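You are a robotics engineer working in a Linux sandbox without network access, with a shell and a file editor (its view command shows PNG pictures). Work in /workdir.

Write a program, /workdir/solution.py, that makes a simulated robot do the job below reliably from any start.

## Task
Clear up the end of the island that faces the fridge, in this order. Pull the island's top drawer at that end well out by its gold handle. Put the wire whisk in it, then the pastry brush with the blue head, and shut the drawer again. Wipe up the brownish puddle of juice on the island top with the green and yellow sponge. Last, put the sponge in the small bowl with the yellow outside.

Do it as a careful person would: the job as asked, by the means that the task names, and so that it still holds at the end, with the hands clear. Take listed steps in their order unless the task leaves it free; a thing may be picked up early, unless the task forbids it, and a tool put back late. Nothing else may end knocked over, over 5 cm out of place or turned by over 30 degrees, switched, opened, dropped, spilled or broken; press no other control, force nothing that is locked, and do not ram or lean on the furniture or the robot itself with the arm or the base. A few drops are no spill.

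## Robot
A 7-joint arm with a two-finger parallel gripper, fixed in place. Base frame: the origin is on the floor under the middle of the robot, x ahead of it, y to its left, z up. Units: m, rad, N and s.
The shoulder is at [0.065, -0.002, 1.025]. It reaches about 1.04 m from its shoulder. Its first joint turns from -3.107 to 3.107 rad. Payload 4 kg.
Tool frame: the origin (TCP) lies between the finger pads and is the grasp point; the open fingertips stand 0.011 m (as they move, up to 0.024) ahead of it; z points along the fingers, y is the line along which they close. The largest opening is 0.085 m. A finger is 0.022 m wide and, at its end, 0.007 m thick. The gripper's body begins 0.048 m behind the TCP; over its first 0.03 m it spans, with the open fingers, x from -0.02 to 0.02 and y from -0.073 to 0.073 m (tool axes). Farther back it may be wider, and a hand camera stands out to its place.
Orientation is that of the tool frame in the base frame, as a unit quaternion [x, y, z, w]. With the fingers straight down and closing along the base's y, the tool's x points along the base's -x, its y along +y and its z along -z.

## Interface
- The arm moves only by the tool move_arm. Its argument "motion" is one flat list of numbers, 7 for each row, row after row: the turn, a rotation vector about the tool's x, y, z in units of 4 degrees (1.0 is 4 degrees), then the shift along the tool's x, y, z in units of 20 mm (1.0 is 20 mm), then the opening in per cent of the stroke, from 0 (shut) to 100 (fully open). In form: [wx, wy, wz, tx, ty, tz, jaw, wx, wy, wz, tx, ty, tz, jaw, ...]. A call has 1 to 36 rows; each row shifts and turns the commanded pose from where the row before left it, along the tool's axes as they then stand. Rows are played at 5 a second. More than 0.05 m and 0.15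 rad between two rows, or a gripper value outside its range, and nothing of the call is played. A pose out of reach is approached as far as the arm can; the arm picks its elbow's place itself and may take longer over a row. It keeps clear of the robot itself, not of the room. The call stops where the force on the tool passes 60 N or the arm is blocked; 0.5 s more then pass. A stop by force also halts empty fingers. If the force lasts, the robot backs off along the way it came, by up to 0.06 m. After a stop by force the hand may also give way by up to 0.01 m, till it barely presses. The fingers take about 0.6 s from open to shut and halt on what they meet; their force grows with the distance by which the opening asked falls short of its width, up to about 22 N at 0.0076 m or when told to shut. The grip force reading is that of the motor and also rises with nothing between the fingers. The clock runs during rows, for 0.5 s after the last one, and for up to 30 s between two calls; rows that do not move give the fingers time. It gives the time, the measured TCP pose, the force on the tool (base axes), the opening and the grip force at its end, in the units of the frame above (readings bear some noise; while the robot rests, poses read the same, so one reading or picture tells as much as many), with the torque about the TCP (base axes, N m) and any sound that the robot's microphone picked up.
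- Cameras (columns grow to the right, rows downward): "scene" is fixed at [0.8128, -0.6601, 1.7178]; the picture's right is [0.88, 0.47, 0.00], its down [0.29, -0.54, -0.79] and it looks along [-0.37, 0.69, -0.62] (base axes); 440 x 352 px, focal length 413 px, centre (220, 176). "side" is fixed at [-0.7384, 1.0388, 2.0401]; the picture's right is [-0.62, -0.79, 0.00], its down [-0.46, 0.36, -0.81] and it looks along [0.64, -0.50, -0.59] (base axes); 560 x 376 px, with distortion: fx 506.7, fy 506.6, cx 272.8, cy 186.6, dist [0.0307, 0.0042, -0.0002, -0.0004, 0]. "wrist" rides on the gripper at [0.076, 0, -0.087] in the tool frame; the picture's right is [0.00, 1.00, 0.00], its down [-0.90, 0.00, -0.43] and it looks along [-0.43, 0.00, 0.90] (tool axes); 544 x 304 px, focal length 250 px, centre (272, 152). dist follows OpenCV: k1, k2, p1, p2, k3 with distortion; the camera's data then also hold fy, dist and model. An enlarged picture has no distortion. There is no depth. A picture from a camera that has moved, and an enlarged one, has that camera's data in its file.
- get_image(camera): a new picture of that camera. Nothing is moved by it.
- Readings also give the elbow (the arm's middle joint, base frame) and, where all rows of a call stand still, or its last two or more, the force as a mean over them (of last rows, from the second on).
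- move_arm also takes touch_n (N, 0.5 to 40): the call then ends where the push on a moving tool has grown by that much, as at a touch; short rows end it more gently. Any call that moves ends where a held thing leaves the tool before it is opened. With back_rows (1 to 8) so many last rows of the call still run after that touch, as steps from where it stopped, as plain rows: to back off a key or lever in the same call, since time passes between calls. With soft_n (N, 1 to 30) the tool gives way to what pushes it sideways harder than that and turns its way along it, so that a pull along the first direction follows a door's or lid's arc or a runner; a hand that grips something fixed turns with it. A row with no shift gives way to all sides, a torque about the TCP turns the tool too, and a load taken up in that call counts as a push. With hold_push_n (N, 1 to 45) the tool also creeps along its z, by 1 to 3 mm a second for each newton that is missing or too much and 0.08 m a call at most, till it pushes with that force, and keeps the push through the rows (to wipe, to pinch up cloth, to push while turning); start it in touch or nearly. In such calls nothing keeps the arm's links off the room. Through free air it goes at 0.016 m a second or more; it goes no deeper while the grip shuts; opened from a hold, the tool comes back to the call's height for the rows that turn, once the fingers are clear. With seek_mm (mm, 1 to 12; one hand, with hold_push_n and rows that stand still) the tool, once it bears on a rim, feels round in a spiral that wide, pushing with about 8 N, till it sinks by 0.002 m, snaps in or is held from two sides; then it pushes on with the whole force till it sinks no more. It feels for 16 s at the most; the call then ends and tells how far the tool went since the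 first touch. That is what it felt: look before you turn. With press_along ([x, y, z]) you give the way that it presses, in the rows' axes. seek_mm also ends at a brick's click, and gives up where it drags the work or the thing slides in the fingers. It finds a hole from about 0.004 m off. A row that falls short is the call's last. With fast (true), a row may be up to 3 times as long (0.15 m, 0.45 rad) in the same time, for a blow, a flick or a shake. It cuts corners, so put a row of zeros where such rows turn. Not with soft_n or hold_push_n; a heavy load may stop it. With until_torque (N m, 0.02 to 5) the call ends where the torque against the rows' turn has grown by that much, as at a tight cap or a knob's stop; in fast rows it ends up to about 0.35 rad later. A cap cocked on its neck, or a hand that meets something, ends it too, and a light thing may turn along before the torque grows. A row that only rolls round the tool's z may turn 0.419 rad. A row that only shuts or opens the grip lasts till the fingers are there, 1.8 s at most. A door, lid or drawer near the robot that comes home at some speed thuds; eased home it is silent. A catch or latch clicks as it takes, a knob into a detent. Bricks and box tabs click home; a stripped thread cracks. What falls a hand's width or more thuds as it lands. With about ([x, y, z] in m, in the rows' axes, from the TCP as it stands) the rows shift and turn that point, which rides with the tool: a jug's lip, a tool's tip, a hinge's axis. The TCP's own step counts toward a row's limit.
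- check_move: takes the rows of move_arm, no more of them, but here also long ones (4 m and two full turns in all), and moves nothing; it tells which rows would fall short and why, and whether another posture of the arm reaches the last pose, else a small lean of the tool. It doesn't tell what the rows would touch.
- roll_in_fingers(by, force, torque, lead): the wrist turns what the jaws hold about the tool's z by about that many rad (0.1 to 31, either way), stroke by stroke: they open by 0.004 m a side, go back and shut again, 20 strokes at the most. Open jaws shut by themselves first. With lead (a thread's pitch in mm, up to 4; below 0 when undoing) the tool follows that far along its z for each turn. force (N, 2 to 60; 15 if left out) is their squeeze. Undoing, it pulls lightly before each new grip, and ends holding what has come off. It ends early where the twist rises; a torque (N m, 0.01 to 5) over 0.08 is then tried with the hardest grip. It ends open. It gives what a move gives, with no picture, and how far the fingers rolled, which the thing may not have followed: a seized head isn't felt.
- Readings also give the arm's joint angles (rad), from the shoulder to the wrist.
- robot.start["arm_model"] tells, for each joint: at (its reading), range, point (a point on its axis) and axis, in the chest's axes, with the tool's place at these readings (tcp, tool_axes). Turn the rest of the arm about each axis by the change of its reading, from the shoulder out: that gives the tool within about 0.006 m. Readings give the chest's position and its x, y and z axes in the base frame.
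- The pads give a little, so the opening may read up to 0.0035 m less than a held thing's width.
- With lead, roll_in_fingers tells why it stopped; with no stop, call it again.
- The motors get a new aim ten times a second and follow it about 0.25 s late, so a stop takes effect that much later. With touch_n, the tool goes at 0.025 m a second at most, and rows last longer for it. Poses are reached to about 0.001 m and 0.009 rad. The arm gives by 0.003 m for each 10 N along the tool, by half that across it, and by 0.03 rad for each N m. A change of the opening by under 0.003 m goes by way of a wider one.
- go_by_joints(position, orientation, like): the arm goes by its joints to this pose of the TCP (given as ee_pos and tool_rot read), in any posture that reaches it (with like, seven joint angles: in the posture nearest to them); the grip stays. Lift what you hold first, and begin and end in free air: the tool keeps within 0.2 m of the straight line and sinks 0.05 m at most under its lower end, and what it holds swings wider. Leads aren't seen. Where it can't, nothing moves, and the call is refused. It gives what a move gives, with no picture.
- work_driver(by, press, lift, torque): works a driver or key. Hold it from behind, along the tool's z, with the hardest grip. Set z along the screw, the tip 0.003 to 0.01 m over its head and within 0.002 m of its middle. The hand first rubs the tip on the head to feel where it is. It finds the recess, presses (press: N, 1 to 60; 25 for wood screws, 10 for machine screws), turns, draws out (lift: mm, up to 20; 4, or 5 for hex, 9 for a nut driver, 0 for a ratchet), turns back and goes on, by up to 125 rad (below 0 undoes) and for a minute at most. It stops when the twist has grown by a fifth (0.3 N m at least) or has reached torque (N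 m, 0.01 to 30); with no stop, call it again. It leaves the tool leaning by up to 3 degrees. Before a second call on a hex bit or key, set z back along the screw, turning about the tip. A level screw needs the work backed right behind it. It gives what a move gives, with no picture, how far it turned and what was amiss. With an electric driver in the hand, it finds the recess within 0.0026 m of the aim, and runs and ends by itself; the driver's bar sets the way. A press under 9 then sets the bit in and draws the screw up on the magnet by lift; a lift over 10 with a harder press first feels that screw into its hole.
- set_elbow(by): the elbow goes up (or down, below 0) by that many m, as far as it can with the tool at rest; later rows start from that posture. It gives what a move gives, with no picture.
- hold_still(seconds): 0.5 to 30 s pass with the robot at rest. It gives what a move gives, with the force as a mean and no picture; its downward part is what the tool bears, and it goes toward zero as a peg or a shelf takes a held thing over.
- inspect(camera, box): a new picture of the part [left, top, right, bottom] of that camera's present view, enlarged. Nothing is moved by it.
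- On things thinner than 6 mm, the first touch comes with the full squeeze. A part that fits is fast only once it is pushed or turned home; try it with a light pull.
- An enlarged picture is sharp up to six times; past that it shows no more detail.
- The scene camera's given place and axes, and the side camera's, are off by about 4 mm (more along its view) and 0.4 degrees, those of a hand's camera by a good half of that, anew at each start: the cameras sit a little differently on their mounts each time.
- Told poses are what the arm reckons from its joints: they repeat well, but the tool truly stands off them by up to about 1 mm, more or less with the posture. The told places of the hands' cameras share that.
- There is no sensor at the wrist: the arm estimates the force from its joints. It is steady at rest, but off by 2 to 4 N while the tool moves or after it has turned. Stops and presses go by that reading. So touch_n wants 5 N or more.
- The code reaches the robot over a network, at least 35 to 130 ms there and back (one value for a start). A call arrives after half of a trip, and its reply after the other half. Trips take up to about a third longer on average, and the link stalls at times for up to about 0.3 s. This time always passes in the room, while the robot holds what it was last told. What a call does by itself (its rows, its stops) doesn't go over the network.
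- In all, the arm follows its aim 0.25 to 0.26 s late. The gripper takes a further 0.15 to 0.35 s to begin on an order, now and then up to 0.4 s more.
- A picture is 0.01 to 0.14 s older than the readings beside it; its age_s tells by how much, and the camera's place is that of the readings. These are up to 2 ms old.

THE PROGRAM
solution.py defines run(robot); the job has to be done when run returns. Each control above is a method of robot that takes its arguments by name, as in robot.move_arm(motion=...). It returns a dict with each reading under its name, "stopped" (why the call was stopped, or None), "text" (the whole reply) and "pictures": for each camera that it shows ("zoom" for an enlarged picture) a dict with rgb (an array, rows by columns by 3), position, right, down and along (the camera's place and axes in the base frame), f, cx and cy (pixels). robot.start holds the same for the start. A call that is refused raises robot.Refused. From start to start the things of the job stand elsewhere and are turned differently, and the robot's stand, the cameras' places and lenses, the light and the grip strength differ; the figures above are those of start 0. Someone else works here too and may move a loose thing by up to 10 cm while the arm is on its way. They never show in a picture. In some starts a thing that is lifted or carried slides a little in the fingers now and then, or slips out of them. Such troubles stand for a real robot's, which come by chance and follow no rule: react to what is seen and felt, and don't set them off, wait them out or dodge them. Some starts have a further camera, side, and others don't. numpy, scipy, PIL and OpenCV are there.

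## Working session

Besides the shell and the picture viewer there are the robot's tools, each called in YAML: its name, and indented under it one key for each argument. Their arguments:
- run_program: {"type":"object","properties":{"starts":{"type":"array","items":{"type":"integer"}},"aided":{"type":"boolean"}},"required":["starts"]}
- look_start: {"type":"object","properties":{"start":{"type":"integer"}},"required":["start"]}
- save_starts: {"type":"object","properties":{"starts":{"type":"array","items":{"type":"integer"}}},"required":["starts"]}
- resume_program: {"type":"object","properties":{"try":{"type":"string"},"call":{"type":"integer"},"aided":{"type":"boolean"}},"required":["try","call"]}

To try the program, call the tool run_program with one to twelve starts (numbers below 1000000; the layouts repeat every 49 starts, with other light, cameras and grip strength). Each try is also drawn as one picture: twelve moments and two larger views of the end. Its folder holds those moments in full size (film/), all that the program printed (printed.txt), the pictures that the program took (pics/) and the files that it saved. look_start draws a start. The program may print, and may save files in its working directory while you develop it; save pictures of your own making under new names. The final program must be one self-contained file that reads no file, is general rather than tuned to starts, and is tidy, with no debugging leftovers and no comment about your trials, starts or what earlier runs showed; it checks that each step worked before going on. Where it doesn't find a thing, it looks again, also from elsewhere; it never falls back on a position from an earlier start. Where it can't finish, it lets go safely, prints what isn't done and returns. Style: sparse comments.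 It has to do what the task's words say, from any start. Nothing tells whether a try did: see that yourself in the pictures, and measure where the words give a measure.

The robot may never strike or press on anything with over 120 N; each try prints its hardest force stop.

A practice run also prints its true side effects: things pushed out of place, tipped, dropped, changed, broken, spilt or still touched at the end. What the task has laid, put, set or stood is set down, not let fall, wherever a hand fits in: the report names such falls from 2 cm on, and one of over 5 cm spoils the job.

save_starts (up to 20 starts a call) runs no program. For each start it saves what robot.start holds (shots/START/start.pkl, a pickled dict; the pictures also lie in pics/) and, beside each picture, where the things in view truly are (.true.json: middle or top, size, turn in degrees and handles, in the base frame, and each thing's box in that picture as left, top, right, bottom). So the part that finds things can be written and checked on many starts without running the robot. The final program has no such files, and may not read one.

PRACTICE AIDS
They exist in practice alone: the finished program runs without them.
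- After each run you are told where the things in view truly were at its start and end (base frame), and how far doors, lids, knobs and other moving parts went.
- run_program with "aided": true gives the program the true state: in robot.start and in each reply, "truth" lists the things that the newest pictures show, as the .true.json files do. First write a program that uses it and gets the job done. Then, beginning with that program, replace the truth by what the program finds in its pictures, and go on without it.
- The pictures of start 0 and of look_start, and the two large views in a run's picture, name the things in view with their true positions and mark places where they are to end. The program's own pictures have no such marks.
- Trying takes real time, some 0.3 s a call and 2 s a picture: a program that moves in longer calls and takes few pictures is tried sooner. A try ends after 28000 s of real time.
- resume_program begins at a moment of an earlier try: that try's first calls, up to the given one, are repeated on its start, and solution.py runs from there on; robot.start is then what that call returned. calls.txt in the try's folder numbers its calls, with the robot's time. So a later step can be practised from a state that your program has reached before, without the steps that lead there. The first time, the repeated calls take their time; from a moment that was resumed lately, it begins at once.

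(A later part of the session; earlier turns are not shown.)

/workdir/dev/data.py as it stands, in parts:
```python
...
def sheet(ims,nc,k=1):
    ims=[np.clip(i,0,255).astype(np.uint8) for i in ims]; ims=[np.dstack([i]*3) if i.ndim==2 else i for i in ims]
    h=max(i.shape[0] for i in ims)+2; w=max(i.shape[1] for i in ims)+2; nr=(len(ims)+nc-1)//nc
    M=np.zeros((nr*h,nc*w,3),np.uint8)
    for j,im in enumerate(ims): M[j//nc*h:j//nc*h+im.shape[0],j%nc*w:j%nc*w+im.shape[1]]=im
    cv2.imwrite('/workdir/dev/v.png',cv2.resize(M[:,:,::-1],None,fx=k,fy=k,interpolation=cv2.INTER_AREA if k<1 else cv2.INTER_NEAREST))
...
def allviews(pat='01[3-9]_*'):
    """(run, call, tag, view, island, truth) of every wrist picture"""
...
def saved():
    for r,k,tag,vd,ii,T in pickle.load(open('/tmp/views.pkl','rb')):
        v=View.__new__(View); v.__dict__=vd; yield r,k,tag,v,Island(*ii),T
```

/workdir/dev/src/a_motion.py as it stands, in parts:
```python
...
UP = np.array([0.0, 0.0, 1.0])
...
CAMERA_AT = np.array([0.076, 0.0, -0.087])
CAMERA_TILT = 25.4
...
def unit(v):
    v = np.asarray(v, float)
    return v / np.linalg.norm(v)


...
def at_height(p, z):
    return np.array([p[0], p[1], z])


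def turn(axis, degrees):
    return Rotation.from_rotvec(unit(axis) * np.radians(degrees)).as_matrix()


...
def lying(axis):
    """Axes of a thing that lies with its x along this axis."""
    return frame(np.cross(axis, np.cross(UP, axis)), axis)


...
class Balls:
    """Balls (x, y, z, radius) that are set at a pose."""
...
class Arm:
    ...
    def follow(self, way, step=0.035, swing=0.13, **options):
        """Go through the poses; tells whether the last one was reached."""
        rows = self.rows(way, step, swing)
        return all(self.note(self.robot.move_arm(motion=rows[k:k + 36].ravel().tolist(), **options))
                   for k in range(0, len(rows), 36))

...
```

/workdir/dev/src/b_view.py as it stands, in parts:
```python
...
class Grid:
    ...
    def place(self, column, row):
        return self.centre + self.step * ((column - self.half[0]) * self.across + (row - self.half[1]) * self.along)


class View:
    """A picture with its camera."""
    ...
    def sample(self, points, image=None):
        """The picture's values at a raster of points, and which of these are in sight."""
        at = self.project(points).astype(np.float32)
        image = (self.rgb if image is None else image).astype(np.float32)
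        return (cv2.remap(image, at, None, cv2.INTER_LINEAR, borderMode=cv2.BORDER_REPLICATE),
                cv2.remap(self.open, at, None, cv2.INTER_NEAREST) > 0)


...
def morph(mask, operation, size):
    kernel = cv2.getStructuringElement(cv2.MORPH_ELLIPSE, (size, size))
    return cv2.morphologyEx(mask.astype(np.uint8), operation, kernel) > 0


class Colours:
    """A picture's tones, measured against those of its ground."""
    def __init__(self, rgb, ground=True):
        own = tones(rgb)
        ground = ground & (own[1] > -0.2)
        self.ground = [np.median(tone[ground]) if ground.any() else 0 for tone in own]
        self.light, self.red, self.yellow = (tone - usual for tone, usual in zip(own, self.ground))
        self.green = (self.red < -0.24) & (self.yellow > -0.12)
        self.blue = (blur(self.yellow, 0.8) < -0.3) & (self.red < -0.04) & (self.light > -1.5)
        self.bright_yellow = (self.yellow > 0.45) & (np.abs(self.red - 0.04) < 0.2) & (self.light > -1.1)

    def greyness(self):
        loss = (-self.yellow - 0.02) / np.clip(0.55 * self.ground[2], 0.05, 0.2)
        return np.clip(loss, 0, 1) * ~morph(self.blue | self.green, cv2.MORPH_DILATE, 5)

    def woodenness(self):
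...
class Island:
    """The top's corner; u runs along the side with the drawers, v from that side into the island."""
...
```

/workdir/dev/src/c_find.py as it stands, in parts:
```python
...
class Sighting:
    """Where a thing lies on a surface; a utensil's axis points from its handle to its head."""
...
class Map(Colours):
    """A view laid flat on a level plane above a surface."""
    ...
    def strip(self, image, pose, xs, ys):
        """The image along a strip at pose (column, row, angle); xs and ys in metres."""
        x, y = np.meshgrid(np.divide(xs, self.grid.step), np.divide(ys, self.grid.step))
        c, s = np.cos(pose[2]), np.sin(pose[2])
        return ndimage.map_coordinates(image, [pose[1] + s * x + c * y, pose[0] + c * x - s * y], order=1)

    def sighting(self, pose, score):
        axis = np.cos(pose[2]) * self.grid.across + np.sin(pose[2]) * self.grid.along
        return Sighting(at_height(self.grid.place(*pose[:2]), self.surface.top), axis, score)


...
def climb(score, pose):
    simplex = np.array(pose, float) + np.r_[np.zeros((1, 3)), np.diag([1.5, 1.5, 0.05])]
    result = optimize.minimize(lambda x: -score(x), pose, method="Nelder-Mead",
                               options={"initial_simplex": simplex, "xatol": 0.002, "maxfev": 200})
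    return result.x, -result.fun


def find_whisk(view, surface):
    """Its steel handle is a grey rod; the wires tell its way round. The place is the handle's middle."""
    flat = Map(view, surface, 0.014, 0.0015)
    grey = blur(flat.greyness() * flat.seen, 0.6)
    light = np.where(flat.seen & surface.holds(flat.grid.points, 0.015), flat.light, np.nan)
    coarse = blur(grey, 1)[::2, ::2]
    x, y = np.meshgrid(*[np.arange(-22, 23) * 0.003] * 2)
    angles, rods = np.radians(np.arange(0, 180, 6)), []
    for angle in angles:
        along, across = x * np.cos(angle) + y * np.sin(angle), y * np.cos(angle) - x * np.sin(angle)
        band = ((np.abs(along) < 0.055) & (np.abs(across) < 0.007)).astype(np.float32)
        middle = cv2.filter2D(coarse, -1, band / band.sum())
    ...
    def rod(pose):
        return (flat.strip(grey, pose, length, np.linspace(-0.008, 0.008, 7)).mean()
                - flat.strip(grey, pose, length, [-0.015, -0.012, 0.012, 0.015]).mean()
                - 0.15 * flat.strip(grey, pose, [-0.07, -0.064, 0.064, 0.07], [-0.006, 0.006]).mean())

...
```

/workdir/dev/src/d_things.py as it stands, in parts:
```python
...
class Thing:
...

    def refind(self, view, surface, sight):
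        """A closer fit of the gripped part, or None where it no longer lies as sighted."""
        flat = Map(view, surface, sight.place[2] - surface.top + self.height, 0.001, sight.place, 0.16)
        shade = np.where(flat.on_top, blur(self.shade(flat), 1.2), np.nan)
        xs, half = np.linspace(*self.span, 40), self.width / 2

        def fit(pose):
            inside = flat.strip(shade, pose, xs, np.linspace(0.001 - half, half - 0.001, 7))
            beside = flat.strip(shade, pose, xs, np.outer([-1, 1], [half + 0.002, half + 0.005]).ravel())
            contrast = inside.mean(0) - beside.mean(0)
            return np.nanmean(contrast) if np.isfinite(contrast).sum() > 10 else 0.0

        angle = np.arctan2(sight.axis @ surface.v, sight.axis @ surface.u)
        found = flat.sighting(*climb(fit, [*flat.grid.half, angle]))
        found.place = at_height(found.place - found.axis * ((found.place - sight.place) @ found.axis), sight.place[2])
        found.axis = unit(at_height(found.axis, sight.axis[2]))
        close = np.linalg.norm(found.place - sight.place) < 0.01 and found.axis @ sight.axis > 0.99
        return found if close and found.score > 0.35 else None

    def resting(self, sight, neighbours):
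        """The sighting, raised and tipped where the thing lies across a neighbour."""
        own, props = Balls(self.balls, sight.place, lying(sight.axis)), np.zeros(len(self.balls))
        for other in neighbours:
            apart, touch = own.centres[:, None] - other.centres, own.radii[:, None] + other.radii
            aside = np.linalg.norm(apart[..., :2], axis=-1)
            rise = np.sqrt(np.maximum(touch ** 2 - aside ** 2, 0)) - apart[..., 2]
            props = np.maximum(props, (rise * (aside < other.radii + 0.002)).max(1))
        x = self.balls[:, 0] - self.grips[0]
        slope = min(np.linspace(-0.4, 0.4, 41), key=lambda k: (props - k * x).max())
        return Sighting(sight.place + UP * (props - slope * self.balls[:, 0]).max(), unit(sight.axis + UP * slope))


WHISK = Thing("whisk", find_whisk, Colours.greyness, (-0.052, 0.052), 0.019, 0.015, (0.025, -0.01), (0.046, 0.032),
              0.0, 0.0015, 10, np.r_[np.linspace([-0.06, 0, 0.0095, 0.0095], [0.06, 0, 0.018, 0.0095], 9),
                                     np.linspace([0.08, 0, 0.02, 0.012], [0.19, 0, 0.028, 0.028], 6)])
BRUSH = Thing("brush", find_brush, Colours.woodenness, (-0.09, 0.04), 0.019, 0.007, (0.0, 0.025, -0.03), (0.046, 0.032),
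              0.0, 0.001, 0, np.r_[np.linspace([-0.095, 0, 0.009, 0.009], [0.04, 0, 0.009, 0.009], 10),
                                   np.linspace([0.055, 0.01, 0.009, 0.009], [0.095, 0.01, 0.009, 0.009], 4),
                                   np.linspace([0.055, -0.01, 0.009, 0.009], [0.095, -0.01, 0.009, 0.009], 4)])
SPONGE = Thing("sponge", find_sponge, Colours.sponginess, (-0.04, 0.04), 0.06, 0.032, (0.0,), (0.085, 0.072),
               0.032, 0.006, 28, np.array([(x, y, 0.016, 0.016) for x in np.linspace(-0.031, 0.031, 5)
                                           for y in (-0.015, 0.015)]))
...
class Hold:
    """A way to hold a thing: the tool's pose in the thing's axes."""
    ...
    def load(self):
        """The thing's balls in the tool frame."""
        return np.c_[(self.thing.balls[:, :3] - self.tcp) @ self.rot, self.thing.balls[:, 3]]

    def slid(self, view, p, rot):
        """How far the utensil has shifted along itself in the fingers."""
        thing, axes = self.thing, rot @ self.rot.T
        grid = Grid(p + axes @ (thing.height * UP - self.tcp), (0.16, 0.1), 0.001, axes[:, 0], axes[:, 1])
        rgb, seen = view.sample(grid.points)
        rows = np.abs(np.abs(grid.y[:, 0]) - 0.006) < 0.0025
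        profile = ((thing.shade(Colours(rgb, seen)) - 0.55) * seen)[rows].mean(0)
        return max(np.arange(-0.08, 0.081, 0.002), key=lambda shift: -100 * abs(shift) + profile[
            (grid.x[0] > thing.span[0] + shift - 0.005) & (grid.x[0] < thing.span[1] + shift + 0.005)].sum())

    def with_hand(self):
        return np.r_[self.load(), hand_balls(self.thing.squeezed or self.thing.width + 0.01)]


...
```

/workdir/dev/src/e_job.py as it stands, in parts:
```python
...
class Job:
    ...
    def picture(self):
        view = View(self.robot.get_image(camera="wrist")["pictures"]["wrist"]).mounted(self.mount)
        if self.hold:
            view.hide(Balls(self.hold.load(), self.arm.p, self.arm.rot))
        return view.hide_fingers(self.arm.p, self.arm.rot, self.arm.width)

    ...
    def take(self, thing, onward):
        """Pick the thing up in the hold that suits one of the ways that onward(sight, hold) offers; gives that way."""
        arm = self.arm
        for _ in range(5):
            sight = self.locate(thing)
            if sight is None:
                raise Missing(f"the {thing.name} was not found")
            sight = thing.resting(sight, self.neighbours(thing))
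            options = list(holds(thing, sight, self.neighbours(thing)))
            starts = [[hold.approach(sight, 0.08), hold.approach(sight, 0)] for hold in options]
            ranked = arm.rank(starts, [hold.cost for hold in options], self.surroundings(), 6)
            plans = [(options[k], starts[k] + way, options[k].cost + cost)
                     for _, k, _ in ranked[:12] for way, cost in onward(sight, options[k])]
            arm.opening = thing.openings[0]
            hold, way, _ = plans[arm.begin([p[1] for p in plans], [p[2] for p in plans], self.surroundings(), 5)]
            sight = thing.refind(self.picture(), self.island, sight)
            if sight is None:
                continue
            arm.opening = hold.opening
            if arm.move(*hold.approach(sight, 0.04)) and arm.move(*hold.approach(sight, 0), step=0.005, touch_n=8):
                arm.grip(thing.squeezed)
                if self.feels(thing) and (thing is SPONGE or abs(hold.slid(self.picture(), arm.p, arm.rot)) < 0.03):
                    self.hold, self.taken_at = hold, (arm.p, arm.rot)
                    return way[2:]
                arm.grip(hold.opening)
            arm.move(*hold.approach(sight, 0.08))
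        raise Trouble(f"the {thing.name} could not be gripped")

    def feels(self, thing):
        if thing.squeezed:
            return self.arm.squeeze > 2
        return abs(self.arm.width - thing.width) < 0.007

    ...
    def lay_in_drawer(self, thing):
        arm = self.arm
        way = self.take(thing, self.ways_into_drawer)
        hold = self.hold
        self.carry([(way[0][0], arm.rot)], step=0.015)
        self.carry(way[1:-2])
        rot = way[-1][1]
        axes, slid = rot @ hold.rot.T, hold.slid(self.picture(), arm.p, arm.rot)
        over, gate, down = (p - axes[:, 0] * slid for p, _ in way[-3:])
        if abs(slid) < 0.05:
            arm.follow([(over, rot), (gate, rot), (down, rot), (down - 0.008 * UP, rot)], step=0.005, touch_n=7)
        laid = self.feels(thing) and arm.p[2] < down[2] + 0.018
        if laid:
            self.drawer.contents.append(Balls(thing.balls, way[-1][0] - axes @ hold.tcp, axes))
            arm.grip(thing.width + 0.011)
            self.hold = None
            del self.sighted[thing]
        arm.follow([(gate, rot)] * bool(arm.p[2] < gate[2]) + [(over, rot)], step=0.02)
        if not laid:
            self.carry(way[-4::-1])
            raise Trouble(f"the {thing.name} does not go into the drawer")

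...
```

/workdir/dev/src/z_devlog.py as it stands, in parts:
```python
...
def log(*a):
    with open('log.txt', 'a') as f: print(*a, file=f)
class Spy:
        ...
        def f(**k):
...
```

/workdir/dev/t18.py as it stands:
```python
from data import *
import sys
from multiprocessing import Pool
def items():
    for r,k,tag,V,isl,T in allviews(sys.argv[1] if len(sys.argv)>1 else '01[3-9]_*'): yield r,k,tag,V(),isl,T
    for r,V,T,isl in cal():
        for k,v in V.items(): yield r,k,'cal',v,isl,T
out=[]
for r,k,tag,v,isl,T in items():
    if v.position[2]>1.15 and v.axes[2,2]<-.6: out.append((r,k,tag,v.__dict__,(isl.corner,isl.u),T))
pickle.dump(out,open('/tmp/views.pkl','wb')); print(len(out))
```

View /workdir/dev/v.png

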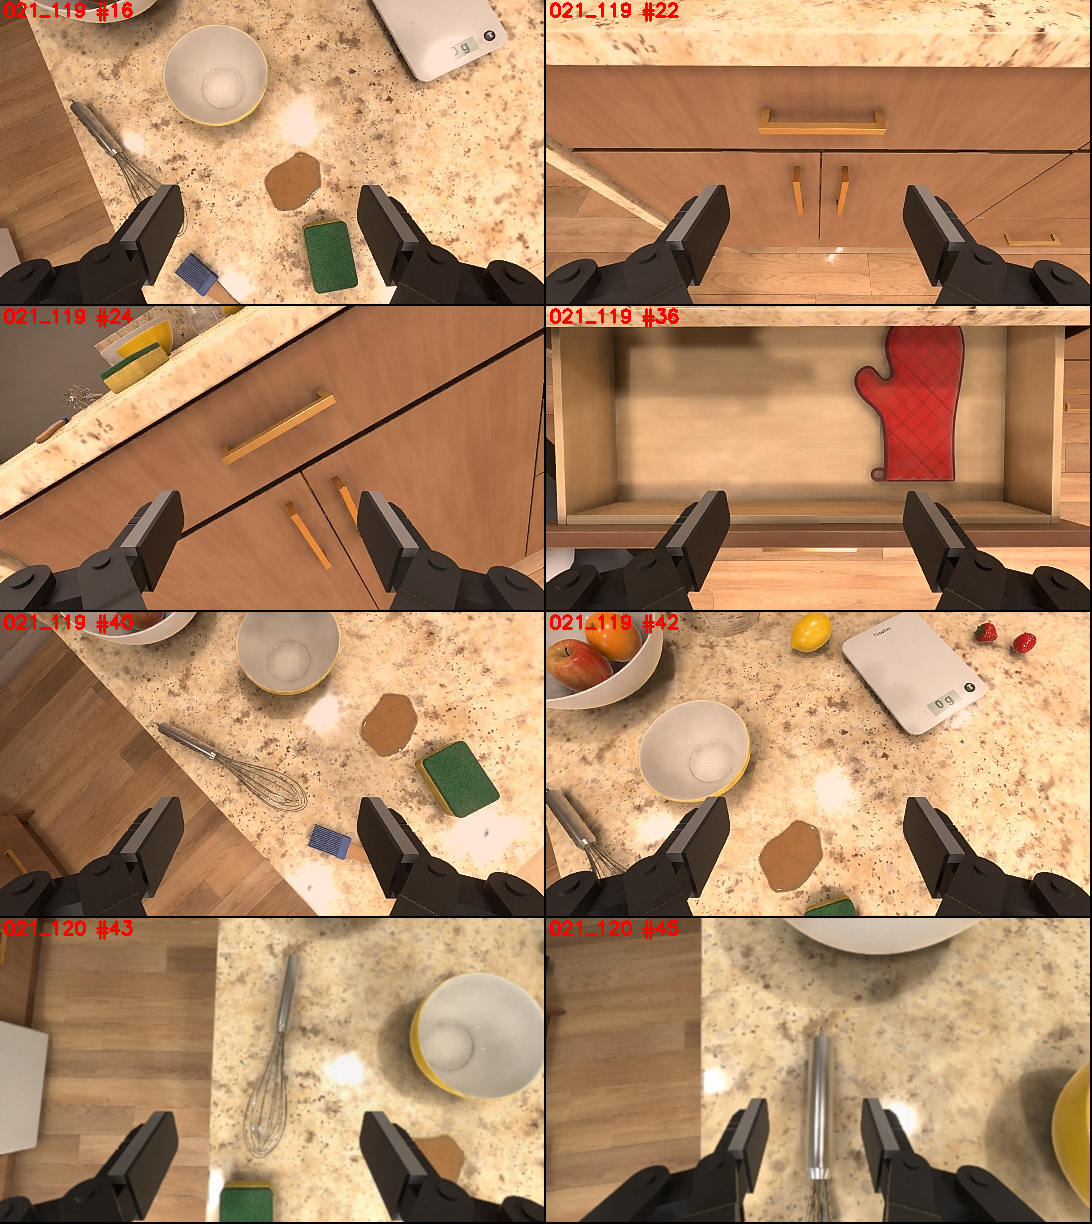

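```bash
cd /workdir/dev; cat > t28.py <<'E'
from data import *
import re
R=[];S=[]
for d in sorted(glob.glob('/workdir/runs/01[3-8]_*')+glob.glob('/workdir/runs/02*_*')):
    n=os.path.basename(d)
    if not os.path.exists(d+'/log.txt'): continue
    lg=open(d+'/log.txt').read()
    kk={w:[int(x) for x in re.findall(r'#(\d+) get_image[^\n]*\n(?:   MOVED[^\n]*\n)*   > '+w,lg)] for w in('refind','slid')}
    cnt=0
    for r,k,tag,V,isl,T in allviews(n):
        for w in kk:
            if tag in('whisk','brush') and k in kk[w] and not(r=='021_120' and 60<k<430):
                t=T['whisk' if tag=='whisk' else 'pastry brush']; v=V(w=.046 if w=='refind' else .02)
                R.append((w,tag,r,k,v.__dict__,(isl.corner,isl.u),t))
pickle.dump(R,open('/tmp/close.pkl','wb')); print(len(R))
E
python3 t28.py; cat >> data.py <<'E'
def close(kind,name):
    for w,tag,r,k,vd,ii,t in pickle.load(open('/tmp/close.pkl','rb')):
        if (w,tag)==(kind,name):
            v=View.__new__(View); v.__dict__=vd; yield r,k,v,Island(*ii),t
E
cat > t29.py <<'E'
from data import *
ims=[]
for r,k,v,isl,t in close('slid','whisk'):
    if r in('021_120',) and k<55 or r in ('021_121',): ims+=[v.rgb,Colours(v.rgb,v.open>0).greyness()*255]
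for r,k,tag,V,isl,T in allviews('021_start119'):
    if k==40:
        v=V(); f=Map(v,isl,.014,.001,np.array(T['whisk']['centre']),(.15,.27)); ims+=[f.rgb.transpose(1,0,2),f.greyness().T*255]; print(f.ground)
sheet(ims,2,.9)
E
python3 t29.py
```

```text
268
[np.float32(5.187211), np.float32(0.22187757), np.float32(0.2737007)]
```

View /workdir/dev/v.png

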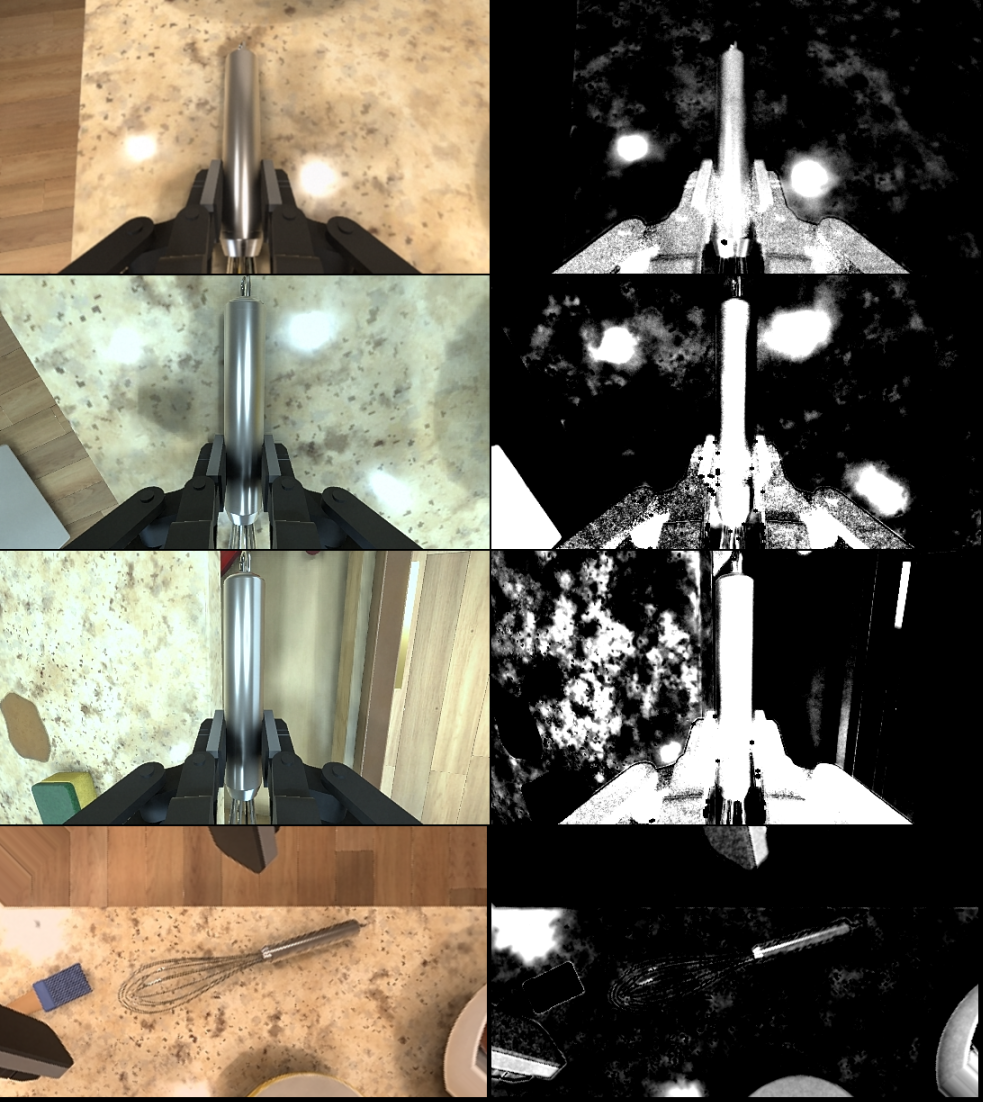

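```bash
cd /workdir/dev; sed -i "s/allviews(sys.argv\[1\] if len(sys.argv)>1 else '01\[3-9\]_\*')/itertools.chain(allviews('01[3-8]_*'),allviews('02*_*'))/; s/if v.position\[2\]>1.15/if not(r=='021_120' and 60<k<430) and v.position[2]>1.15/" t18.py; python3 t18.py; cat t19.py; cat > t30.py <<'E'
from data import *
np.set_printoptions(linewidth=200)
done=set();A=[]
for r,k,tag,v,isl,T in saved():
    t=T['whisk']
    if tag!='whisk' or r in done or abs(t['centre'][2]-.937)>.003: continue
    a=turn(UP,t['yaw'])@[1,0,0]; p=np.array(t['centre'])-a*.078; f=Map(v,isl,.014,.001,p,.3)
    pose=[*f.grid.half,np.arctan2(a@isl.v,a@isl.u)]; xs=np.linspace(-.05,.05,40); ys=np.arange(-15,16,3)*1e-3
    if f.strip(f.seen*1.,pose,xs,ys).min()<1: continue
    done.add(r); P=[f.strip(x,pose,xs,ys).mean(1) for x in (f.light,f.red,f.yellow,f.greyness())]; A.append((P[3][3:8].mean(),r,f.ground,P))
A.sort(key=lambda a:a[0])
for g,r,G,P in A[:5]+A[len(A)//2:len(A)//2+1]+A[-2:]:
    print(r,'%.2f'%g,np.round(G,2),*[(p*100).round().astype(int) for p in P[:3]])
print(np.round(sorted(a[3][0][3:8].mean() for a in A),2))
E
python3 t30.py
```

```text
884
from data import *
import sys,inspect
from multiprocessing import Pool
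cv2.setNumThreads(1)
src=open('src/c_find.py').read(); a=src.index('def find_whisk'); b=src.index('def find_brush')
f=src[a:b].replace("        if score > 0.28 and","""        if in_sight>.9 and score>.2:
            xs,ys=np.arange(-.09,.23,.0015),np.arange(-.036,.0361,.0015)
            C.append((flat.sighting(pose,score),wires(pose),np.dstack([flat.strip(flat.rgb[...,c],pose,xs,ys) for c in range(3)]),flat.strip(flat.seen*1.,pose,xs,ys)))
        if score > 0.28 and""")
exec(f)
D=list(saved())
def one(i):
    global C
    r,k,tag,v,isl,T=D[i]; C=[]; find_whisk(v,isl); t=T['whisk']; a=turn(UP,t['yaw'])@[1,0,0]; h=np.array(t['centre'])-a*.07
    on=t['centre'][2]>.9 and t['centre'][2]<.945
    rgb,seen=v.sample(np.array([[at_height(h,.925)+a*x for x in np.linspace(-.07,.2,20)]]))
    return (r,k,on and seen.all()),[(r,k,bool(on and np.linalg.norm(level(s.place-h))<.02 and s.axis@a>.98),on and np.linalg.norm(level(s.place-h))<.1,s.score,w,p,m) for s,w,p,m in C]
with Pool(2) as P: R=P.map(one,range(len(D)))
pickle.dump(R,open('/tmp/wh.pkl','wb'))
017_34 0.82 [5.26 0.12 0.22] [-33 -29 -22 -31  11   2 -13 -60 -20 -18 -13] [ 0  0 -1 -5 -9 -9 -7 -1 -1  0  0] [  0  -1  -5 -13 -19 -18 -15  -5  -3  -1   0]
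018_79 0.94 [5.43 0.08 0.16] [-22 -23 -31 -44  -6   3  -6  -1 -10 -28 -24] [ 1  1  0 -2 -6 -7 -6 -6 -3  0 -1] [ -1  -2  -3  -9 -16 -17 -16 -15 -10  -5  -6]
018_79 0.94 [5.43 0.08 0.16] [-22 -23 -31 -44  -6   3  -6  -1 -10 -28 -24] [ 1  1  0 -2 -6 -7 -6 -6 -3  0 -1] [ -1  -2  -3  -9 -16 -17 -16 -15 -10  -5  -6]
017_34 0.82 [5.26 0.12 0.22] [-33 -29 -22 -31  11   2 -13 -60 -20 -18 -13] [ 0  0 -1 -5 -9 -9 -7 -1 -1  0  0] [  0  -1  -5 -13 -19 -18 -15  -5  -3  -1   0]
018_79 0.94 [5.43 0.08 0.16] [-22 -23 -31 -44  -6   3  -6  -1 -10 -28 -24] [ 1  1  0 -2 -6 -7 -6 -6 -3  0 -1] [ -1  -2  -3  -9 -16 -17 -16 -15 -10  -5  -6]
[-0.18 -0.11]
```

```bash
cd /workdir/dev; sed -i 's/.min()<1:/.min()<.9:/' t30.py; python3 t30.py; cat t20.py
```

```text
021_119 0.39 [5.15 0.22 0.27] [-11 -13 -56 -72 -29 -52 -49 -39 -15 -37 -33] [ 1  1  5  1 -7 -3 -2  0  0  4  4] [  2   0   5  -4 -13  -9  -8  -4  -2   6   5]
021_120 0.61 [5.27 0.15 0.25] [-21 -25 -40 -60 -41 -41 -46 -43 -24 -27 -20] [ 1  0  0 -3 -6 -5 -4 -1  0  1  1] [  0  -1  -4 -10 -15 -13 -10  -3  -1   1   1]
020_97 0.61 [5.25 0.15 0.27] [-29 -53 -59 -32 -20 -47 -42 -29 -30 -22 -14] [ 0  1 -4 -7 -8 -5 -3 -1  1  1  1] [  0  -2  -9 -15 -16 -12  -9  -4   1   1   2]
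017_31 0.64 [5.27 0.11 0.22] [-18 -19 -33 -66  -3  -3 -37 -48 -29 -33 -29] [ 0  0 -1 -3 -9 -9 -4  2  1  1  1] [  0  -2  -4  -8 -18 -18  -8   6   3   2   1]
018_72 0.66 [5.32 0.09 0.19] [-24 -28 -42 -59 -32 -12 -30 -53 -32 -23 -22] [ 1  1  1 -2 -5 -7 -5  2  2  1  1] [  1   0  -2  -7 -13 -16 -12   1   2   0   0]
017_34 0.82 [5.26 0.12 0.22] [-33 -29 -22 -31  11   2 -13 -60 -20 -18 -13] [ 0  0 -1 -5 -9 -9 -7 -1 -1  0  0] [  0  -1  -5 -13 -19 -18 -15  -5  -3  -1   0]
014_4 0.95 [5.19 0.1  0.18] [-22 -17 -38 -36  -9  24  -5 -25 -25 -21 -16] [ 0  0 -1 -4 -7 -9 -9 -6 -1  0  1] [  0  -2  -6 -13 -17 -18 -17 -10  -2  -1   1]
020_53 0.96 [5.44 0.11 0.2 ] [-23 -22 -44 -44  -9  11 -10 -26 -25 -22 -15] [  2   2   2  -1  -6 -10  -9  -6   1   2   3] [  0  -2  -4 -12 -17 -19 -20 -14  -3   0   1]
[-0.48 -0.48 -0.46 -0.45 -0.4  -0.4  -0.37 -0.34 -0.31 -0.27 -0.27 -0.27 -0.26 -0.25 -0.25 -0.25 -0.24 -0.24 -0.22 -0.22 -0.22 -0.21 -0.2  -0.2  -0.2  -0.2  -0.19 -0.19 -0.19 -0.18 -0.17 -0.16 -0.16
 -0.16 -0.16 -0.15 -0.15 -0.14 -0.14 -0.14 -0.13 -0.12 -0.11 -0.11 -0.1  -0.1  -0.1 ]
from data import *
R=pickle.load(open('/tmp/wh.pkl','rb')); C=[c for _,cs in R for c in cs]
P=[c for c in C if c[2]]; N=[c for c in C if not c[2]]
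print(len(P),len(N),'fully visible',sum(h[2] for h,_ in R),'missed',[h[:2] for h,cs in R if h[2] and not any(c[2] for c in cs)])
print('pos rod',np.percentile([c[4] for c in P],[0,5,50]),'wires',np.percentile([c[5] for c in P],[0,2,5,50]))
N=[c for c in N if c[4]>.25 and c[5]>.1]; N.sort(key=lambda c:-c[4]-c[5]); P.sort(key=lambda c:c[5]); print(len(N))
ims=[]
for c in N[:20]+P[:8]:
    im=cv2.resize(c[6],None,fx=1.5,fy=1.5).astype(np.uint8); cv2.putText(im,f'{c[0]} {c[1]} {c[2]} {c[4]:.2f} {c[5]:.2f}',(2,11),0,.45,(255,0,0),1); ims.append(im)
sheet(ims,4)
```

```bash
cd /workdir/dev; python3 - <<'E'
p='src/b_view.py'; s=open(p).read()
s=s.replace('''    def greyness(self):
        loss = (-self.yellow - 0.02) / np.clip(0.55 * self.ground[2], 0.05, 0.2)
        return np.clip(loss, 0, 1) * ~morph(self.blue | self.green, cv2.MORPH_DILATE, 5)
''','''        self.plain = ~morph(self.blue | self.green, cv2.MORPH_DILATE, 5)

    def greyness(self):
        return np.clip((-self.yellow - 0.02) / np.clip(0.55 * self.ground[2], 0.05, 0.2), 0, 1) * self.plain

    def steeliness(self):
        """Steel is grey where it shines and dark where it does not."""
        dark = np.clip((-self.light - 0.3) / 0.3, 0, 1) * (self.plain & (self.red < 0.08))
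        return np.minimum(self.greyness() + dark, 1)
''').replace("(self.light > -1.1)\n\n        self.plain","(self.light > -1.1)\n        self.plain")
open(p,'w').write(s)
E
sed -i 's/grey = blur(flat.greyness() \* flat.seen, 0.6)/grey = blur(flat.steeliness() * flat.seen, 0.6)/' src/c_find.py; sed -i 's/find_whisk, Colours.greyness/find_whisk, Colours.steeliness/' src/d_things.py
cat > t31.py <<'E'
from data import *
def tool(v):
    Rc=np.c_[-v.axes[1],v.axes[0],v.axes[2]]; R=Rc@turn([0,1,0],CAMERA_TILT); return v.position-R@CAMERA_AT,R
for sh in (Colours.greyness,Colours.steeliness):
    WHISK.shade=sh; o=[]
    for r,k,v,isl,t in close('refind','whisk'):
        a=turn(UP,t['yaw'])@[1,0,0]; p=at_height(t['centre']-a*.075,isl.top); s=WHISK.refind(v,isl,Sighting(p+np.cross(UP,a)*.003,a))
        o.append([np.nan]*3 if s is None else [s.score,(s.place-p)@np.cross(UP,a)*1e3,np.degrees(np.cross(a,s.axis)[2])])
    print(len(o),np.isnan(o).sum()//3,np.nanpercentile(o,[0,10,50,90,100],axis=0).T.round(2).tolist())
for th,sh in ((WHISK,Colours.greyness),(WHISK,Colours.steeliness),(BRUSH,Colours.woodenness)):
    th.shade=sh; o=[]
    for r,k,v,isl,t in close('slid',th.name):
        a=turn(UP,t['yaw'])@[1,0,0]; place=t['centre']-(a*.075+UP*.027 if th is WHISK else UP*.006); p,R=tool(v); A=lying(a)
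        e=[Hold(th,A.T@(p-place)+[d,0,0],A.T@R,0,0).slid(v,p,R)-d for d in (0,-.03,.03)]
        o.append(e)
        if np.abs(e).max()>.02: print(r,k,np.round(np.array(e)*1e3),end=' ')
    print('\n',th.name,len(o),np.percentile(np.array(o)*1e3,[0,10,50,90,100],axis=0).T.round().tolist())
E
python3 t31.py
```

```text
46 2 [[0.51, 0.59, 0.71, 0.75, 0.84], [-4.98, -3.31, -0.15, 1.09, 9.99], [-2.97, -0.36, 0.45, 1.83, 3.19]]
46 2 [[0.47, 0.59, 0.7, 0.77, 0.88], [-5.62, -3.17, -0.23, 1.24, 8.12], [-2.57, -0.46, 0.93, 2.64, 3.39]]
017_28 46 [ -6.  -6. -24.] 017_31 66 [ 8. 34.  8.] 017_34 61 [ 2. 34.  2.] 018_71 50 [ 0. 62.  0.] 018_72 43 [ 8. 64.  8.] 018_89 59 [ -8.  -8. -30.] 018_92 48 [ -8.  -8. -30.] 020_65 55 [ 2. 30.  2.] 020_92 47 [ -8.  -8. -30.] 021_113 54 [ -8.  -8. -26.] 021_120 49 [60. 60. 50.] 021_120 59 [58. 58. 50.] 021_120 435 [60. 60. 50.] 021_122 51 [ -8.  -8. -22.] 
 whisk 78 [[-12.0, -8.0, -2.0, 2.0, 60.0], [-12.0, -8.0, -2.0, 15.0, 64.0], [-30.0, -20.0, -12.0, 2.0, 50.0]]
017_28 46 [  4.  22. -24.] 017_28 49 [12. 22. 12.] 017_31 66 [ 8. 30.  8.] 017_34 58 [ 0. 26.  0.] 017_34 61 [ 4. 28.  4.] 017_5 49 [  0.  52. -16.] 017_7 49 [ 0. 30.  0.] 018_71 50 [10. 20. 10.] 018_79 52 [ 6. 26.  6.] 018_79 55 [28. 30. 28.] 020_65 55 [ 0. 30.  0.] 020_73 54 [32. 32. 32.] 020_73 57 [ 0. 30.  0.] 020_92 47 [ 0. 30. -4.] 020_92 50 [  0.  30. -16.] 020_97 52 [ 4. 30.  4.] 021_105 80 [  0.  48. -18.] 021_110 53 [ 0. 28. -4.] 021_113 57 [ 0. 28. -2.] 021_120 49 [ 8. 26.  8.] 021_120 59 [ 8. 28.  8.] 021_120 435 [52. 52. 50.] 021_121 50 [ 0. 24. -6.] 021_122 51 [ 0. 26. -8.] 021_122 54 [22. 26. 22.] 
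 whisk 78 [[-8.0, -5.0, 0.0, 8.0, 52.0], [-8.0, -5.0, 2.0, 30.0, 52.0], [-24.0, -16.0, -6.0, 8.0, 50.0]]
017_21 71 [-24. -24. -30.] 017_28 70 [ -2.  -2. -30.] 017_31 95 [ -2.  -2. -30.] 017_34 82 [ -2.  -2. -26.] 017_44 77 [  0.   0. -30.] 017_7 71 [  0.   0. -30.] 017_9 83 [  -4.   -4. -110.] 018_71 76 [  0.   2. -30.] 018_72 104 [  2.   2. -30.] 018_75 92 [  0.   0. -42.] 018_79 79 [  -4.   -4. -110.] 018_82 71 [-40. -40. -40.] 018_85 81 [  0.   2. -30.] 018_92 73 [  0.   2. -30.] 018_95 87 [  0.   2. -50.] 020_53 89 [  0.   0. -30.] 020_65 77 [  0.   0. -30.] 020_73 91 [-16. -16. -46.] 020_87 71 [-30. -30. -30.] 020_90 76 [  0.   0. -30.] 020_92 74 [  0.   0. -30.] 020_96 73 [  0.   2. -30.] 021_105 102 [  0.   0. -30.] 021_109 83 [-22. -22. -34.] 021_110 78 [ -2.  -2. -30.] 021_112 73 [-36. -36. -36.] 021_120 450 [  0.   2. -46.] 021_121 73 [ -80.  -50. -108.] 
 brush 90 [[-80.0, -4.0, 0.0, 2.0, 4.0], [-50.0, -4.0, 0.0, 2.0, 4.0], [-110.0, -34.0, -2.0, 2.0, 4.0]]
```

```bash
cd /workdir/dev; python3 - <<'E'
import glob,re,numpy as np
for f in sorted(glob.glob('/workdir/runs/01[3-9]_*/log.txt')+glob.glob('/workdir/runs/02*_*/log.txt')):
    last={};pend=[];first={}
    for l in open(f):
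        m=re.match(r'   MOVED (\d+) (whisk|pastry brush|sponge) \[(.*?)\] by .* in tool \[(.*?)\]',l)
        if m: pend.append((m.group(2),np.array(m.group(4).split(),float),m.group(1)))
        m=re.match(r'#\d+ .* w ([\d.]+) ([\d.]+)',l)
        if m:
            w,g=map(float,m.groups())
            if w>.01 and g>2:
                for n,p,k in pend:
                    if n in last and np.abs(p-last[n]).max()>5: print(f.split('/')[3].replace('start',''),k,n[:6],(p-last[n]).astype(int),'tot',(p-first[n]).astype(int),end=' | ')
                    last[n]=p; first.setdefault(n,p)
            else: last={};first={}
            pend=[]
E
echo; grep -h "> slid" ../runs/021_*/log.txt | awk '{print $3}' | sort -n | uniq -c | awk '{printf "%s:%s ",$2,$1}'
```

```text
017_28 72 whisk [  1   0 -28] tot [  1   0 -28] | 017_44 113 sponge [-2  0  6] tot [-2  0  6] | 018_72 106 whisk [  1  -8 -27] tot [  1  -8 -27] | 018_78 90 pastry [ 7  0 -1] tot [ 7  0 -1] | 
-0.014:1 -0.008:4 -0.004:4 -0.002:1 0.0:27 0.002:2 0.004:3 0.006:3 0.062:10 0.064:12 0.066:6 0.068:11 
```

```bash
cd /workdir/dev; cat > t31.py <<'E'
from data import *
src=open('src/d_things.py').read(); a=src.index('    def refind'); b=src.index('        found.place = at_height(found.place - found.axis')
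import textwrap; exec(textwrap.dedent(src[a:b])+'    return found\n')
for th,sh,off in ((WHISK,Colours.greyness,.075),(WHISK,Colours.steeliness,.075),(BRUSH,Colours.woodenness,0)):
    th.shade=sh
    for d in (0,.04,-.04):
        o=[]
        for r,k,v,isl,t in close('refind',th.name):
            if (r,k) in(('020_91',43),('020_53',43),('018_84',50),('020_73',44),('017_31',47)): continue
            a=turn(UP,t['yaw'])@[1,0,0]; p=at_height(t['centre']-a*off,isl.top); s=refind(th,v,isl,Sighting(p+a*d,a))
            o.append([s.score,(s.place-p)@a*1e3])
        print(th.name,sh.__name__,d,len(o),np.nanpercentile(o,[0,5,25,50,75,95,100],axis=0).T.round(1).tolist())
E
python3 t31.py; time python3 t19.py; python3 t20.py
```

```text
whisk greyness 0 41 [[0.5, 0.5, 0.6, 0.7, 0.7, 0.8, 0.8], [-10.9, -6.1, -4.9, -4.0, -0.5, 5.6, 7.6]]
whisk greyness 0.04 41 [[0.4, 0.4, 0.6, 0.7, 0.7, 0.8, 0.8], [-58.0, -6.2, -4.9, -4.0, 1.8, 38.1, 40.0]]
whisk greyness -0.04 41 [[0.4, 0.4, 0.6, 0.7, 0.7, 0.8, 0.8], [-42.1, -41.1, -39.1, -37.8, -4.9, 5.2, 6.0]]
whisk steeliness 0 41 [[0.5, 0.6, 0.6, 0.7, 0.7, 0.8, 0.9], [-78.9, -6.2, -4.0, -3.3, -0.0, 6.6, 8.6]]
whisk steeliness 0.04 41 [[0.5, 0.5, 0.7, 0.7, 0.7, 0.8, 0.9], [-75.2, -6.2, -4.0, -3.4, 33.8, 41.3, 49.2]]
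whisk steeliness -0.04 41 [[0.2, 0.4, 0.6, 0.7, 0.7, 0.8, 0.8], [-45.9, -41.6, -39.1, -37.8, -3.7, 8.3, 19.2]]
brush woodenness 0 54 [[0.7, 0.7, 0.7, 0.8, 0.8, 0.9, 0.9], [-90.2, -36.9, -10.8, -9.1, -3.7, -1.5, 1.1]]
brush woodenness 0.04 54 [[0.6, 0.7, 0.7, 0.8, 0.8, 0.9, 0.9], [-55.9, -37.0, -24.9, -11.8, -9.0, -1.0, 38.1]]
brush woodenness -0.04 54 [[0.6, 0.6, 0.7, 0.8, 0.8, 0.9, 0.9], [-45.0, -42.1, -40.4, -38.8, -10.5, -8.7, -8.5]]
296 791 fully visible 103 missed [('014_11', 58), ('018_79', 41), ('018_79', 44), ('020_62', 53)]
pos rod [0.201 0.517 0.692] wires [0.271 0.314 0.344 0.479]
223
real	8m24.063s
user	16m27.991s
sys	0m3.983s
```

View /workdir/dev/v.png

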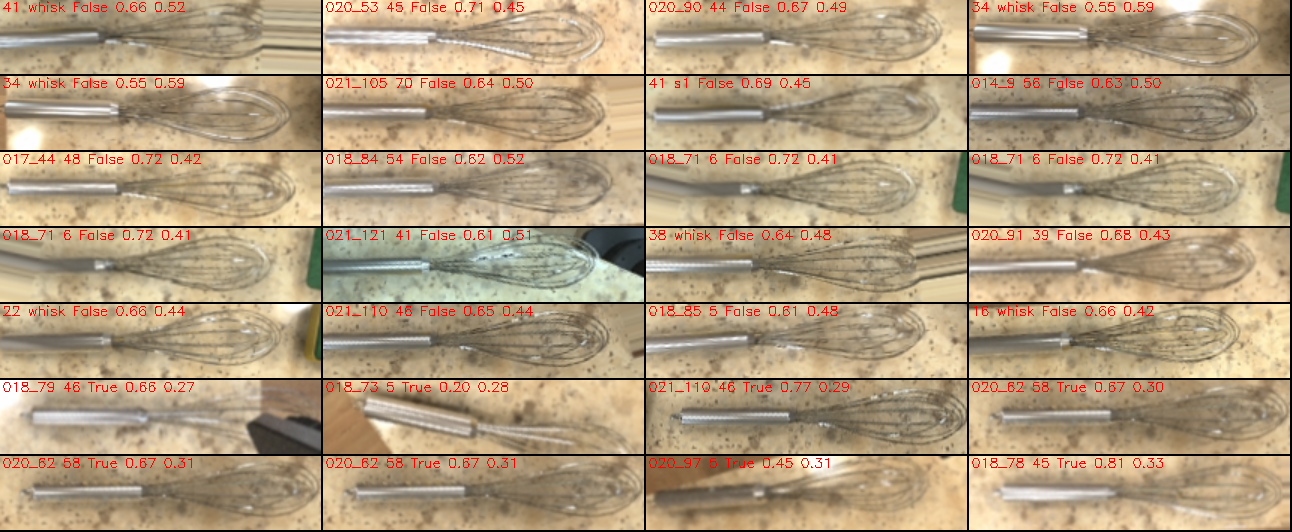

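```bash
cd /workdir/dev; cat > t32.py <<'E'
from data import *
from multiprocessing import Pool
cv2.setNumThreads(1)
D=[]
for r,k,tag,v,isl,T in saved():
    t=T['whisk']; a=turn(UP,t['yaw'])@[1,0,0]; h=np.array(t['centre'])-a*.076
    if abs(t['centre'][2]-.937)<.003 and tag in('whisk','survey') and v.sample(np.array([[at_height(h,.925)+a*x for x in np.linspace(-.07,.19,20)]]))[1].all(): D.append((r,k,v,isl,h,a))
def mk(w,o):
    def f(self):
        dark = np.clip((-self.light - 0.3) / 0.3, 0, 1) * (self.plain & (self.red < 0.08))
        s=np.minimum(self.greyness() + w*dark, 1)
        return ndimage.grey_opening(s,o) if o else s
    return f
src=open('src/c_find.py').read(); a=src.index('def find_whisk'); b=src.index('def find_brush'); F=src[a:b]
F2=F.replace("- 0.15 * flat.strip(grey, pose, [-0.07, -0.064, 0.064, 0.07], [-0.006, 0.006]).mean())","- 0.25 * flat.strip(grey, pose, [-0.088, -0.08, -0.072, -0.064, 0.064, 0.07], [-0.005, 0.005]).mean())")
def one(i):
    r,k,v,isl,h,a=D[i]; s=find_whisk(v,isl)
    return [np.nan]*4 if s is None else [s.score,(s.place-h)@a*1e3,(s.place-h)@np.cross(UP,a)*1e3,np.degrees(np.arctan2(np.cross(a,s.axis)[2],a@s.axis))]
print(len(D))
for name,f,code in (('grey',mk(0,0),F),('half',mk(.5,0),F),('half2',mk(.5,0),F2),('full2',mk(1,0),F2)):
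    Colours.steeliness=f; exec(code)
    with Pool(2) as P: o=np.array(P.map(one,range(len(D))))
    print(name,[D[i][:2] for i in np.nonzero(np.isnan(o[:,0]))[0]],np.nanpercentile(o,[0,5,50,95,100],axis=0).T.round(1).tolist(),[o[i].round(2) for i in range(len(D)) if D[i][0]=='021_119'],flush=True)
E
time python3 t32.py
```

```text
90
grey [('021_119', 40)] [[0.7, 0.9, 1.1, 1.3, 1.3], [-5.2, -3.8, -0.9, 3.1, 60.4], [-4.4, -3.0, -0.8, 1.5, 3.7], [-178.6, -1.3, 1.3, 3.5, 5.6]] [array([nan, nan, nan, nan])]
half [] [[0.7, 1.0, 1.1, 1.3, 1.5], [-4.1, -3.5, -0.2, 4.6, 57.2], [-5.9, -3.4, -0.5, 1.2, 4.2], [-179.9, -1.1, 1.2, 3.5, 4.5]] [array([ 0.93, -0.39, -1.86, -0.24])]
half2 [] [[0.7, 1.0, 1.1, 1.3, 1.4], [-4.0, -3.6, 0.3, 4.6, 60.1], [-6.1, -3.5, -0.7, 1.5, 4.1], [-178.8, -1.9, 1.2, 3.8, 174.3]] [array([ 0.88, -1.25, -2.13, -1.86])]
full2 [('018_79', 41)] [[0.7, 0.9, 1.1, 1.3, 1.4], [-8.6, -3.8, 0.7, 6.2, 45.0], [-5.2, -3.7, -0.6, 1.7, 3.4], [-2.6, -1.7, 1.3, 3.9, 5.4]] [array([ 0.96, -1.53, -2.24, -2.  ])]
real	4m24.857s
user	8m4.742s
sys	0m2.746s
```

```bash
cd /workdir/dev; python3 - <<'E'
p='src/b_view.py'; s=open(p).read()
s=s.replace("np.minimum(self.greyness() + dark, 1)","np.minimum(self.greyness() + dark / 2, 1)")
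open(p,'w').write(s)
p='src/d_things.py'; s=open(p).read()
a=s.index('    def slid('); b=s.index('    def with_hand')
s=s[:a]+s[b:]
a=s.index('        angle = np.arctan2(sight.axis @ surface.v'); b=s.index('    def resting')
s=s[:a]+'''        best, score = climb(fit, [*flat.grid.half, np.arctan2(sight.axis @ surface.v, sight.axis @ surface.u)])
        along = np.array([np.cos(best[2]), np.sin(best[2]), 0])
        abreast = best - along * ((best[:2] - flat.grid.half) @ along[:2])
        found = flat.sighting(abreast, fit(abreast))
        found.place, found.axis = at_height(found.place, sight.place[2]), unit(at_height(found.axis, sight.axis[2]))
        close = np.linalg.norm(found.place - sight.place) < 0.01 and found.axis @ sight.axis > 0.99
        return found if close and found.score > max(0.33, 0.75 * score) else None

'''+s[b:]
open(p,'w').write(s)
p='src/e_job.py'; s=open(p).read()
s=s.replace("if self.feels(thing) and (thing is SPONGE or abs(hold.slid(self.picture(), arm.p, arm.rot)) < 0.03):","if self.feels(thing):")
s=s.replace('''        rot = way[-1][1]
        axes, slid = rot @ hold.rot.T, hold.slid(self.picture(), arm.p, arm.rot)
        over, gate, down = (p - axes[:, 0] * slid for p, _ in way[-3:])
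        if abs(slid) < 0.05:
            arm.follow([(over, rot), (gate, rot), (down, rot), (down - 0.008 * UP, rot)], step=0.005, touch_n=7)
        laid = self.feels(thing) and arm.p[2] < down[2] + 0.018
        if laid:
            self.drawer.contents.append(Balls(thing.balls, way[-1][0] - axes @ hold.tcp, axes))
''','''        (over, rot), (gate, _), (down, _) = way[-3:]
        arm.follow([(gate, rot), (down, rot), (down - 0.008 * UP, rot)], step=0.005, touch_n=7)
        laid = self.feels(thing) and arm.p[2] < down[2] + 0.018
        if laid:
            self.drawer.contents.append(Balls(self.hold.load(), down, rot))
''').replace('''        way = self.take(thing, self.ways_into_drawer)
        hold = self.hold
''','''        way = self.take(thing, self.ways_into_drawer)
''')
open(p,'w').write(s)
E
cat > t31.py <<'E'
from data import *
for th,off in ((WHISK,.076),(BRUSH,0)):
    for d in (0,.008,-.008,.05,-.05):
        o=[]
        for r,k,v,isl,t in close('refind',th.name):
            if (r,k) in(('020_91',43),('020_53',43),('018_84',50),('020_73',44),('017_31',47)): continue
            a=turn(UP,t['yaw'])@[1,0,0]; p=at_height(t['centre']-a*off,isl.top); s=th.refind(v,isl,Sighting(p+a*d,a))
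            o.append([np.nan]*3 if s is None else [s.score,(s.place-p)@np.cross(UP,a)*1e3,np.degrees(np.cross(a,s.axis)[2])])
        print(th.name,d,len(o),np.isnan(o).sum()//3,np.nanpercentile(o,[0,10,50,90,100],axis=0).T.round(2).tolist() if d==0 else '')
E
python3 t31.py; python3 - <<'E'
s=open('/workdir/dev/t32.py').read(); s=s[:s.index('print(len(D))')]
s+='''
with Pool(2) as P: o=np.array(P.map(one,range(len(D))))
bad=[i for i in range(len(D)) if not(abs(o[i,1])<12 and abs(o[i,3])<8)]
print([(D[i][:2],o[i].round(2)) for i in bad]); sheet([D[i][2].rgb for i in bad],2)
'''
open('/workdir/dev/t33.py','w').write(s)
E
python3 t33.py
```

```text
whisk 0 41 0 [[0.55, 0.61, 0.71, 0.76, 0.78], [-4.78, -3.4, -0.34, 0.97, 8.38], [-2.94, -0.31, 0.81, 2.04, 3.24]]
whisk 0.008 41 0 
whisk -0.008 41 0 
whisk 0.05 41 28 
whisk -0.05 41 16 
brush 0 54 0 [[0.66, 0.7, 0.75, 0.81, 0.87], [-2.0, -0.94, 0.17, 1.28, 2.28], [-0.93, -0.45, 0.03, 0.62, 1.71]]
brush 0.008 54 1 
brush -0.008 54 0 
brush 0.05 54 39 
brush -0.05 54 16 
[(('018_72', 3), array([ 0.78, 19.35, -5.87, -1.69])), (('018_79', 41), array([ 0.81, 28.33,  0.79,  1.35])), (('018_79', 44), array([   0.74,   57.15,    4.23, -179.9 ]))]
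```

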